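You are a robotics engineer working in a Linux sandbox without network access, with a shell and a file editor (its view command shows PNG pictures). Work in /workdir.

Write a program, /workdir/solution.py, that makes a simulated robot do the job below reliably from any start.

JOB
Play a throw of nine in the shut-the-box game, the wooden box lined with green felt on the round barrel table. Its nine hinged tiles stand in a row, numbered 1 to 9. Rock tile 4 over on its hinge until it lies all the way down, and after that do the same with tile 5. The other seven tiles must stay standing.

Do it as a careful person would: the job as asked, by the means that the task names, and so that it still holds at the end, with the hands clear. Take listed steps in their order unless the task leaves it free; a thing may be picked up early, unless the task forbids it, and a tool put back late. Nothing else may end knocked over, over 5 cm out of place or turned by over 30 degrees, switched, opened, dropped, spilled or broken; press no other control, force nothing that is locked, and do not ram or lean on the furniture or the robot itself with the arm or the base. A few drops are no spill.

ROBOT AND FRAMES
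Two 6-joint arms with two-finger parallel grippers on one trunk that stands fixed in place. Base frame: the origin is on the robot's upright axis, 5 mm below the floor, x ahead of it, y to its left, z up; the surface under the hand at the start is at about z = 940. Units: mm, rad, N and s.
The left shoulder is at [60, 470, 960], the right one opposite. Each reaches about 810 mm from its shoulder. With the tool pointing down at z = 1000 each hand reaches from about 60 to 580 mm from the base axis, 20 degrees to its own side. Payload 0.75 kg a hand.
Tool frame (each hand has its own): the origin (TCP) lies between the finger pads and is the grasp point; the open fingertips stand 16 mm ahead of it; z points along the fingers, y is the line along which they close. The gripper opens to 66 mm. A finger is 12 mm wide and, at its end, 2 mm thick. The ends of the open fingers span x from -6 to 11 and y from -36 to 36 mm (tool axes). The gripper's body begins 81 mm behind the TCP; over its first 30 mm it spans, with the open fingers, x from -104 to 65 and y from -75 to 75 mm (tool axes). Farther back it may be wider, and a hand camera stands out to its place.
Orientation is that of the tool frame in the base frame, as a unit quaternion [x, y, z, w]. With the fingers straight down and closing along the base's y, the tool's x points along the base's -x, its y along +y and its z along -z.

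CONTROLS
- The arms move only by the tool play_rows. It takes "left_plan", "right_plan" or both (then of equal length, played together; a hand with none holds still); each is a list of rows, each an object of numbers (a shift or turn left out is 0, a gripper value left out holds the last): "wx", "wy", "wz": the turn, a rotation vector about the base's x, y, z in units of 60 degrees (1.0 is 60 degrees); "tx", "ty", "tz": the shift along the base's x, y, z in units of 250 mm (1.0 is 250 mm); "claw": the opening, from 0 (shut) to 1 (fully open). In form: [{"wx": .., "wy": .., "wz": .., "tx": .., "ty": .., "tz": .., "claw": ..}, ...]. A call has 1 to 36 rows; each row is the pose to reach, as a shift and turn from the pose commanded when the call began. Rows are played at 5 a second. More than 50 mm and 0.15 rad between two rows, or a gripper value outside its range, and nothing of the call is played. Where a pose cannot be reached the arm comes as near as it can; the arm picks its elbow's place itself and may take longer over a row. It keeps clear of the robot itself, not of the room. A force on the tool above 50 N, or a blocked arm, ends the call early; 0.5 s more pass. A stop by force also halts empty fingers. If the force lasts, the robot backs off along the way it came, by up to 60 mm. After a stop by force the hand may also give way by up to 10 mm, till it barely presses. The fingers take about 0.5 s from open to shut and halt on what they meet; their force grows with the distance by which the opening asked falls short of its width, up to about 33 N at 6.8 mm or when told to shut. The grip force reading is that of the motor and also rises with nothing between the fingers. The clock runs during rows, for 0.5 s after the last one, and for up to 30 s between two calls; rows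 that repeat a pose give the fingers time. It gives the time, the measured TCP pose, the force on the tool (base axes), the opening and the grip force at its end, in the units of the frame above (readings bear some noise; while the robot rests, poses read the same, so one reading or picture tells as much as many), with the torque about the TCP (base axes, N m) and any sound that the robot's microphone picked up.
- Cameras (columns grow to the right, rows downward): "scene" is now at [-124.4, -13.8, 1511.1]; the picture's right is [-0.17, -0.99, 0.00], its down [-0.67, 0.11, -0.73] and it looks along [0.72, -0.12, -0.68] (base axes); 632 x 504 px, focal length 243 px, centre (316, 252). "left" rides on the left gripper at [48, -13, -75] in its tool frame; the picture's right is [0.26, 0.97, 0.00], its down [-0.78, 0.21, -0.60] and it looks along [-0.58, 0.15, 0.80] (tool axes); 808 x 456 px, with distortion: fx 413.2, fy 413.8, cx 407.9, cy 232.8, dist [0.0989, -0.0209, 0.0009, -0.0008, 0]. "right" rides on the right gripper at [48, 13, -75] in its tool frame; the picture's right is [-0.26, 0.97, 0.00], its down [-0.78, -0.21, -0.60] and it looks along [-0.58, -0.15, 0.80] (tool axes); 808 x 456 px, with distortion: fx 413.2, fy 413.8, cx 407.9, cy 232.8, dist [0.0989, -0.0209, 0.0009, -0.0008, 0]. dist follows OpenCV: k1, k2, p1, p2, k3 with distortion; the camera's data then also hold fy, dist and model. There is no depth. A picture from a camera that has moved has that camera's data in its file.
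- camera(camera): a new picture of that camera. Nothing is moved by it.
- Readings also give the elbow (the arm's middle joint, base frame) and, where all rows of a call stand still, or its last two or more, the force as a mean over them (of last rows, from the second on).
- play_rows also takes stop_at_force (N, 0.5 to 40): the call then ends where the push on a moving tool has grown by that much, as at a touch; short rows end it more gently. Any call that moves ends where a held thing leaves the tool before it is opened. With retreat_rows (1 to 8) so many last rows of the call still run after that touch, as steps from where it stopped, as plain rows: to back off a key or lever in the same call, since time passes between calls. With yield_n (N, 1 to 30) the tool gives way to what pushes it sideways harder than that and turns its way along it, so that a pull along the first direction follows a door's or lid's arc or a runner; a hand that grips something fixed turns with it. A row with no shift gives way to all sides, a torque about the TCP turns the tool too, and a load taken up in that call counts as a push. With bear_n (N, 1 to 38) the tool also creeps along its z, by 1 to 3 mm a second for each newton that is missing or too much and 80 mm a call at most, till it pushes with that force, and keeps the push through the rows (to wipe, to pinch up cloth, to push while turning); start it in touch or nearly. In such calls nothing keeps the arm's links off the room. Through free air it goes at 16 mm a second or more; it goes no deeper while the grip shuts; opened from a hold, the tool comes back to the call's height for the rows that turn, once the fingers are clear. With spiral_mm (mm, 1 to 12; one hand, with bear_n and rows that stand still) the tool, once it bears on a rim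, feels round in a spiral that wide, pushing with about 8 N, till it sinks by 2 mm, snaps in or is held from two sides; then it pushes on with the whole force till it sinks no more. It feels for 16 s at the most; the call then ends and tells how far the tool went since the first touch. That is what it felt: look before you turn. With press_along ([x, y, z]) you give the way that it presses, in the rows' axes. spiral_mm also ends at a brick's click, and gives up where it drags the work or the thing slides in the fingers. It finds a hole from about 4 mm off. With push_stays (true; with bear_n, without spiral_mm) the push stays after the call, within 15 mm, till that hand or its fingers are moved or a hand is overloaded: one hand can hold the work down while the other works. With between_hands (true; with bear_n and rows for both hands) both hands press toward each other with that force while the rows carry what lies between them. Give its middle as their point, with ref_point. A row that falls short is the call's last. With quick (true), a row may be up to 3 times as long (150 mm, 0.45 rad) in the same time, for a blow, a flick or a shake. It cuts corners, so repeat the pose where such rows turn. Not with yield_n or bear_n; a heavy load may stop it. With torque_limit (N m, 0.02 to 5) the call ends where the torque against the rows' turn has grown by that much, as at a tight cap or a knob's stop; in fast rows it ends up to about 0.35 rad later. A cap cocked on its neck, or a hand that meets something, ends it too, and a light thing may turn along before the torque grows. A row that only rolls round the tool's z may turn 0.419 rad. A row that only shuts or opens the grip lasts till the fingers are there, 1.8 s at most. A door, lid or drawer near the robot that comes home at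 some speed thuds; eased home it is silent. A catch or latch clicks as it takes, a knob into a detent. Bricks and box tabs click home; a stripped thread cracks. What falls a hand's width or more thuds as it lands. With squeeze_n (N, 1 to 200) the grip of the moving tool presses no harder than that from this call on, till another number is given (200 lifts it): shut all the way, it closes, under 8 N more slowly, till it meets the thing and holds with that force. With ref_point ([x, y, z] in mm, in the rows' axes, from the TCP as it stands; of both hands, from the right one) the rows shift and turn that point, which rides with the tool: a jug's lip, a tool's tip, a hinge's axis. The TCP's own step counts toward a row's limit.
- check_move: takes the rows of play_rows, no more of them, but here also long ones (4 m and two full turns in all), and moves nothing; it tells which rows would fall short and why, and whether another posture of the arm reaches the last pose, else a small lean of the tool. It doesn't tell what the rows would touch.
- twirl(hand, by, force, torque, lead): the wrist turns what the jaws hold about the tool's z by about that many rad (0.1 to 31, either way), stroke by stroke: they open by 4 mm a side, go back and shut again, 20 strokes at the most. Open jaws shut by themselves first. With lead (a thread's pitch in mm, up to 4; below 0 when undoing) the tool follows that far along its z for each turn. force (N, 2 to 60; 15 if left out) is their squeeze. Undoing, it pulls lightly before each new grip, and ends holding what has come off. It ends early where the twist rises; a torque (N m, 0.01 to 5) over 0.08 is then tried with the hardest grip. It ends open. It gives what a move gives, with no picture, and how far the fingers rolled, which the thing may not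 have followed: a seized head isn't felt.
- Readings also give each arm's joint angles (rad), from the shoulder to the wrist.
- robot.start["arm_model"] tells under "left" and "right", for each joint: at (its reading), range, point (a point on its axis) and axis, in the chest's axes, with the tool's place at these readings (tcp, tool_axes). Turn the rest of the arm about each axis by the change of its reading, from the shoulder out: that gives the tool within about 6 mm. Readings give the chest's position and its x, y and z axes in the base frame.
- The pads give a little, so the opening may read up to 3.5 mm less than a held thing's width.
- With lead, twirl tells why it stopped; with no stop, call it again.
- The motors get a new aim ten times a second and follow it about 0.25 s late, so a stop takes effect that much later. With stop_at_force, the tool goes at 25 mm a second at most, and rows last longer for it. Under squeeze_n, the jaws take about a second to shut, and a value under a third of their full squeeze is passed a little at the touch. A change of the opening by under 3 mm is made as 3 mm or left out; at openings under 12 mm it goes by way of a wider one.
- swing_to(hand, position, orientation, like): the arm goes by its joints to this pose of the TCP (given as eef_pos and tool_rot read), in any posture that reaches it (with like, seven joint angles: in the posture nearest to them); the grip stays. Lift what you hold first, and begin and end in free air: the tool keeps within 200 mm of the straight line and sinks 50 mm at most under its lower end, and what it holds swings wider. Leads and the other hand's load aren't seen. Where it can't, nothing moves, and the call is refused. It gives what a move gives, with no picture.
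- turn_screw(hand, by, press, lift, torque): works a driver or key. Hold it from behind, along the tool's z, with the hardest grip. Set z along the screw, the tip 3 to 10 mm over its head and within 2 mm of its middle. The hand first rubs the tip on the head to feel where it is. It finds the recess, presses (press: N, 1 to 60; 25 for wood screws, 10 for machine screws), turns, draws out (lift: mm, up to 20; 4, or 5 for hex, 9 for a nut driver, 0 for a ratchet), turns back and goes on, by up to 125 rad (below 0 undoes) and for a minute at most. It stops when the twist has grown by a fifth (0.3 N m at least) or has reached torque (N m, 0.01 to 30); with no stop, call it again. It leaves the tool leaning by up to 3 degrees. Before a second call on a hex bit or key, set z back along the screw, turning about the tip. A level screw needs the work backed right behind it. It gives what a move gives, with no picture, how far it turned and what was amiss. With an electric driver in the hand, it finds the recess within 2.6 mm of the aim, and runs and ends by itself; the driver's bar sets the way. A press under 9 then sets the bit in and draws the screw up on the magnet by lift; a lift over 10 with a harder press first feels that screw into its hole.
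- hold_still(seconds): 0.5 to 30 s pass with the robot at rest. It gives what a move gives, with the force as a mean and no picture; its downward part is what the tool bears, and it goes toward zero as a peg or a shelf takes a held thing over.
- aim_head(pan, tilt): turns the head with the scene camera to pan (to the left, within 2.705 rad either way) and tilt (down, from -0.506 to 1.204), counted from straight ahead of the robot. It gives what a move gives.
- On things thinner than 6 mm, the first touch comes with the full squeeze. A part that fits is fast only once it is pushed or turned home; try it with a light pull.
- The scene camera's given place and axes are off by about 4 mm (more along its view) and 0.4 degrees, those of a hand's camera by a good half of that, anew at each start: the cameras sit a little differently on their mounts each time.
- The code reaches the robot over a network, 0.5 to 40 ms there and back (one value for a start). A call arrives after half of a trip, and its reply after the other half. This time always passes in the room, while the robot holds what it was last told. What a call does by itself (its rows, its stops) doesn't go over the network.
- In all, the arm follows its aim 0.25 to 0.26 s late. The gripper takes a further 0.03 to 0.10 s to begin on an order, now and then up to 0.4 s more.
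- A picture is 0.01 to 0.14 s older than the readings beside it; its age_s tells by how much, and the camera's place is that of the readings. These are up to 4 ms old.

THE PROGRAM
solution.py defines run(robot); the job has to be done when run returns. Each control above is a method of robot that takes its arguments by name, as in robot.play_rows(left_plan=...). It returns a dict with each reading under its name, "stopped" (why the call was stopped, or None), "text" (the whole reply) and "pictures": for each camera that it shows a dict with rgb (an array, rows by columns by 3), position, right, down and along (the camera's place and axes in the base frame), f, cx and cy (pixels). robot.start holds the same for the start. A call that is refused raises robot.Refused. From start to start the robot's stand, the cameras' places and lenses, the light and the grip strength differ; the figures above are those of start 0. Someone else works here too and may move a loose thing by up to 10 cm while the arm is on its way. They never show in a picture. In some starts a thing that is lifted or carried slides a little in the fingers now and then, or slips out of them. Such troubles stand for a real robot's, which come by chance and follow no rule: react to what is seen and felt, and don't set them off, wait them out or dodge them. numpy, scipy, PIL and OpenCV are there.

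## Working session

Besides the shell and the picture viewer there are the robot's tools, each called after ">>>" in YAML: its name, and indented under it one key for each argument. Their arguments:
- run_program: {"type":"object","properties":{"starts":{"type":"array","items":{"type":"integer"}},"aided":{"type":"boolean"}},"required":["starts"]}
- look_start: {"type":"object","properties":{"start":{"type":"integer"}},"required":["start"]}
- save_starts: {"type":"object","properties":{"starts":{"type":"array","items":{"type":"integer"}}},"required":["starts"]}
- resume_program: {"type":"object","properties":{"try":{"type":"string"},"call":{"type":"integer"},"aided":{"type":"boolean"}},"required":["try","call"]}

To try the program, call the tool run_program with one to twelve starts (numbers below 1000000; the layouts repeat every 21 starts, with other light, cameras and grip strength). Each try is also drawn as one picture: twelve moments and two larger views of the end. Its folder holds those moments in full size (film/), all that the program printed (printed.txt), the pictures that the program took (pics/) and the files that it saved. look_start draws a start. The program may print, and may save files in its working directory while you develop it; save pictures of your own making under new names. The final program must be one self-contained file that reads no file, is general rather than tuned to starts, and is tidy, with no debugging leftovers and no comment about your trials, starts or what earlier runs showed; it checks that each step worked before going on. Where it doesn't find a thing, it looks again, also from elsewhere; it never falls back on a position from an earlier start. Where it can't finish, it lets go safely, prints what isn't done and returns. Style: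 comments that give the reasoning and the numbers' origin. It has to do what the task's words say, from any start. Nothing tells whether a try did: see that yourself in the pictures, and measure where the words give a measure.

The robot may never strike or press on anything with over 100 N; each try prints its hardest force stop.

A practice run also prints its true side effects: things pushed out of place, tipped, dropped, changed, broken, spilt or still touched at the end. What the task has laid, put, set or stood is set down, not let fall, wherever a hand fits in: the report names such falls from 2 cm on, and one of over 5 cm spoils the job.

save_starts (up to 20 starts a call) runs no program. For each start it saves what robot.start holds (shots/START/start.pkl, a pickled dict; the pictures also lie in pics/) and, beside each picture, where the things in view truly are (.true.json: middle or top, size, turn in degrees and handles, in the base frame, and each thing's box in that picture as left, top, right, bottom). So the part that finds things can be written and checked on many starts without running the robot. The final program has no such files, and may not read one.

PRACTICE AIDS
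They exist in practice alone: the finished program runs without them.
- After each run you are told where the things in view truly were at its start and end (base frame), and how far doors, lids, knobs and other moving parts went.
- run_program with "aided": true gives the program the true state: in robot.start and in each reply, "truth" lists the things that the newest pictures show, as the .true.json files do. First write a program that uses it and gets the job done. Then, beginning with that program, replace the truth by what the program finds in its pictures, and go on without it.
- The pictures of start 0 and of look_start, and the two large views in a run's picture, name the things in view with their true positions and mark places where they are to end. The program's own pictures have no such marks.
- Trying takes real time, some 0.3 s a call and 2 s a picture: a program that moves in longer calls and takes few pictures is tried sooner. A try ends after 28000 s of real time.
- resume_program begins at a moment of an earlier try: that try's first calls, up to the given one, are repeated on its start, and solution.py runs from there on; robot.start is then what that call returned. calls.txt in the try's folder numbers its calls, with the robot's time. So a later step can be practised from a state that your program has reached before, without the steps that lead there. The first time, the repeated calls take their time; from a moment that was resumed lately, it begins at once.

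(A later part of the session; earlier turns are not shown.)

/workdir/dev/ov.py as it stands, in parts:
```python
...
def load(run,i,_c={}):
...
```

```bash
cd /workdir && cat > /tmp/strokes.py <<'E'
import glob, json, sys, numpy as np
for d in sorted(glob.glob('runs/02[567]_*')):
    fs=sorted(glob.glob(d+'/pics/*left.json'))[1:]
    P=np.array([json.load(open(f))['position'] for f in fs])
    # a stroke ends where the left camera jumps back up and to the rear between two pictures
    ends=[i for i in range(1,len(P)) if P[i,1]-P[i-1,1]>45 and P[i,2]-P[i-1,2]>20]
    print(d[-4:], len(fs), 'strokes', len(ends), [(fs[i-1].split('/')[-1][:3],fs[i].split('/')[-1][:3]) for i in ends])
E
python3 /tmp/strokes.py
```

```text
1000 38 strokes 2 [('097', '107'), ('175', '185')]
1001 38 strokes 2 [('100', '109'), ('174', '182')]
1002 36 strokes 2 [('092', '102'), ('167', '176')]
1003 37 strokes 2 [('110', '119'), ('183', '191')]
1004 38 strokes 2 [('097', '107'), ('175', '184')]
1005 39 strokes 2 [('100', '110'), ('174', '183')]
1006 38 strokes 2 [('097', '106'), ('174', '182')]
1007 51 strokes 3 [('094', '103'), ('159', '168'), ('231', '240')]
1008 59 strokes 3 [('100', '109'), ('180', '189'), ('250', '258')]
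1009 37 strokes 2 [('101', '109'), ('170', '179')]
1010 38 strokes 2 [('099', '109'), ('170', '178')]
1011 40 strokes 2 [('102', '111'), ('175', '184')]
1012 36 strokes 2 [('093', '103'), ('164', '173')]
1013 54 strokes 3 [('080', '089'), ('160', '169'), ('231', '239')]
1014 39 strokes 2 [('103', '113'), ('177', '186')]
1015 40 strokes 2 [('104', '113'), ('177', '185')]
1016 37 strokes 2 [('094', '104'), ('165', '175')]
1017 37 strokes 2 [('096', '105'), ('166', '175')]
1018 73 strokes 4 [('078', '087'), ('162', '170'), ('219', '227'), ('295', '302')]
1019 39 strokes 2 [('102', '110'), ('174', '182')]
1020 39 strokes 2 [('103', '112'), ('176', '184')]
```

```bash
cd /workdir && python3 - <<'E'
import glob, cv2, numpy as np
rows=[]
for d,ns in (('026_start1007',['103','168','240']),('026_start1008',['109','189','258']),('026_start1013',['089','169','239']),('027_start1018',['087','170','227','302'])):
    r=[]
    for n in ns:
        im=cv2.imread(f'runs/{d}/pics/{n}_left.png')[:340,190:640].copy()
        cv2.putText(im,d[-4:]+' '+n,(5,22),0,0.7,(255,255,255),2); r.append(im)
    while len(r)<4: r.append(r[0]*0)
    rows.append(np.hstack(r))
cv2.imwrite('/tmp/after_strokes.png',np.vstack(rows))
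ims=[]
for d in sorted(glob.glob('runs/027_*')):
    f=sorted(glob.glob(d+'/pics/*right.png'))[-1]
    im=cv2.imread(f)[:360,200:660].copy()
    im=cv2.resize(im,None,fx=0.75,fy=0.75,interpolation=cv2.INTER_AREA)
    cv2.putText(im,d[-4:],(5,22),0,0.8,(255,255,255),2); ims.append(im)
ims.append(ims[0]*0)
cv2.imwrite('/tmp/final_rows2.png',np.vstack([np.hstack(ims[i:i+4]) for i in (0,4)]))
E
md5sum solution.py; ls; grep -c . solution.py; grep -n -i -E "truth|trace|open\(|debug|pickle" solution.py
```

```text
70337ef35a0ba519b9a12b0c5932b14c  solution.py
dev
pics
runs
shots
solution.py
src
src_v1
src_v2
src_v3
start0
834
```

View /tmp/after_strokes.png

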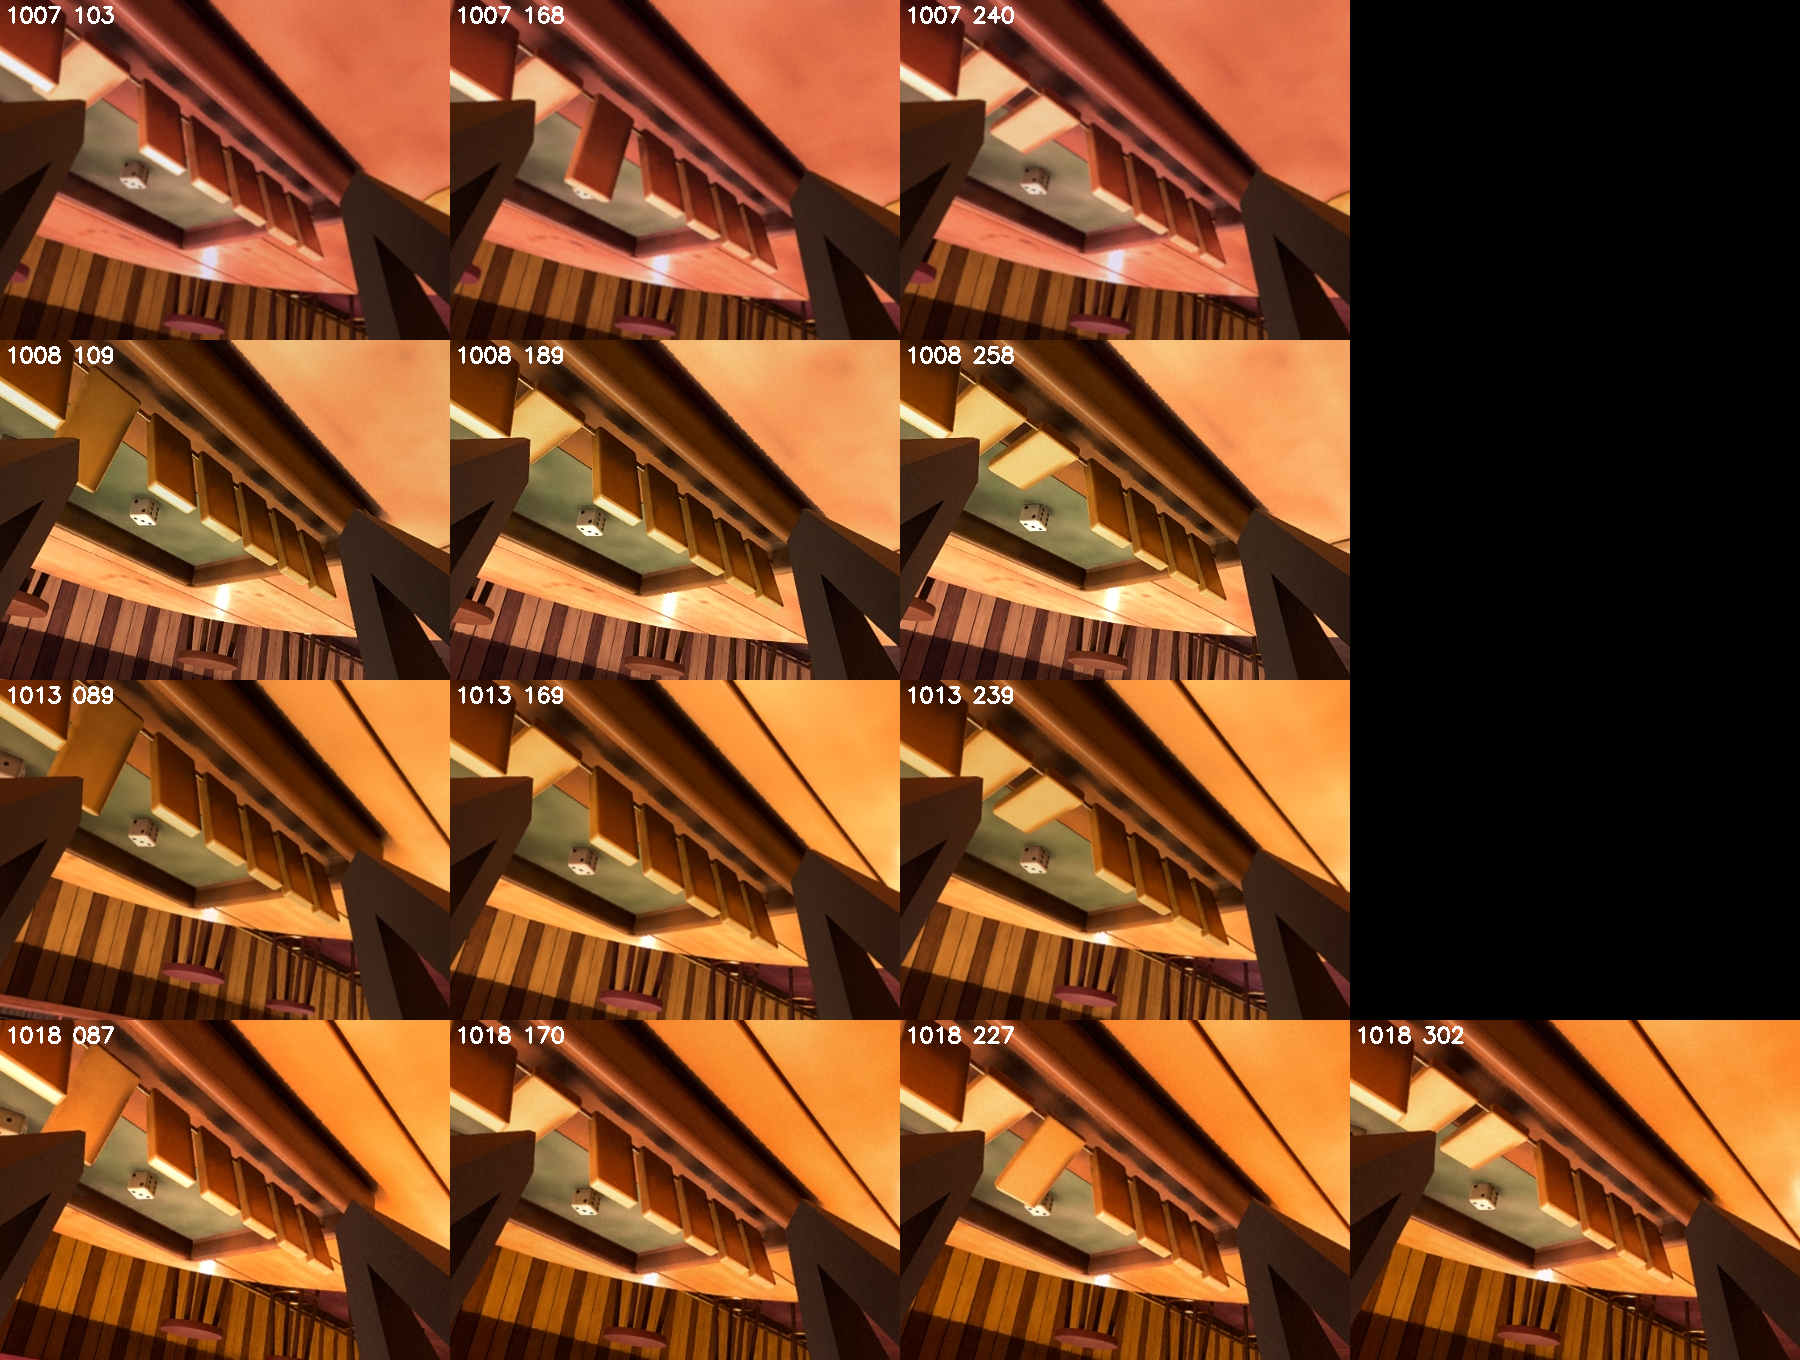

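View /tmp/final_rows2.png

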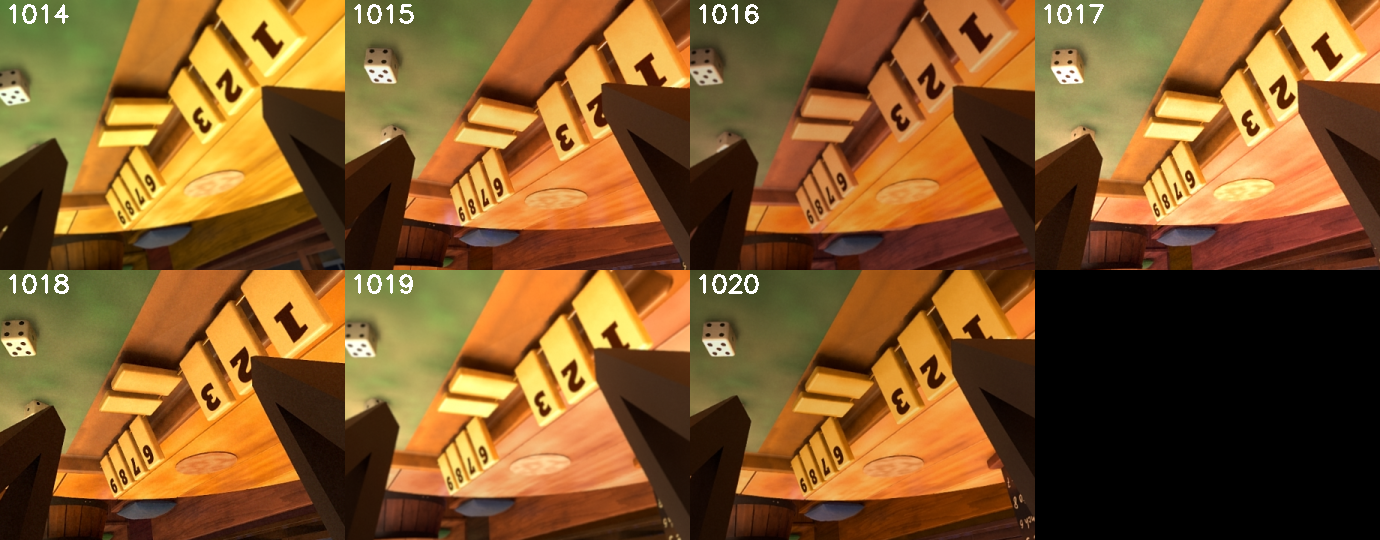

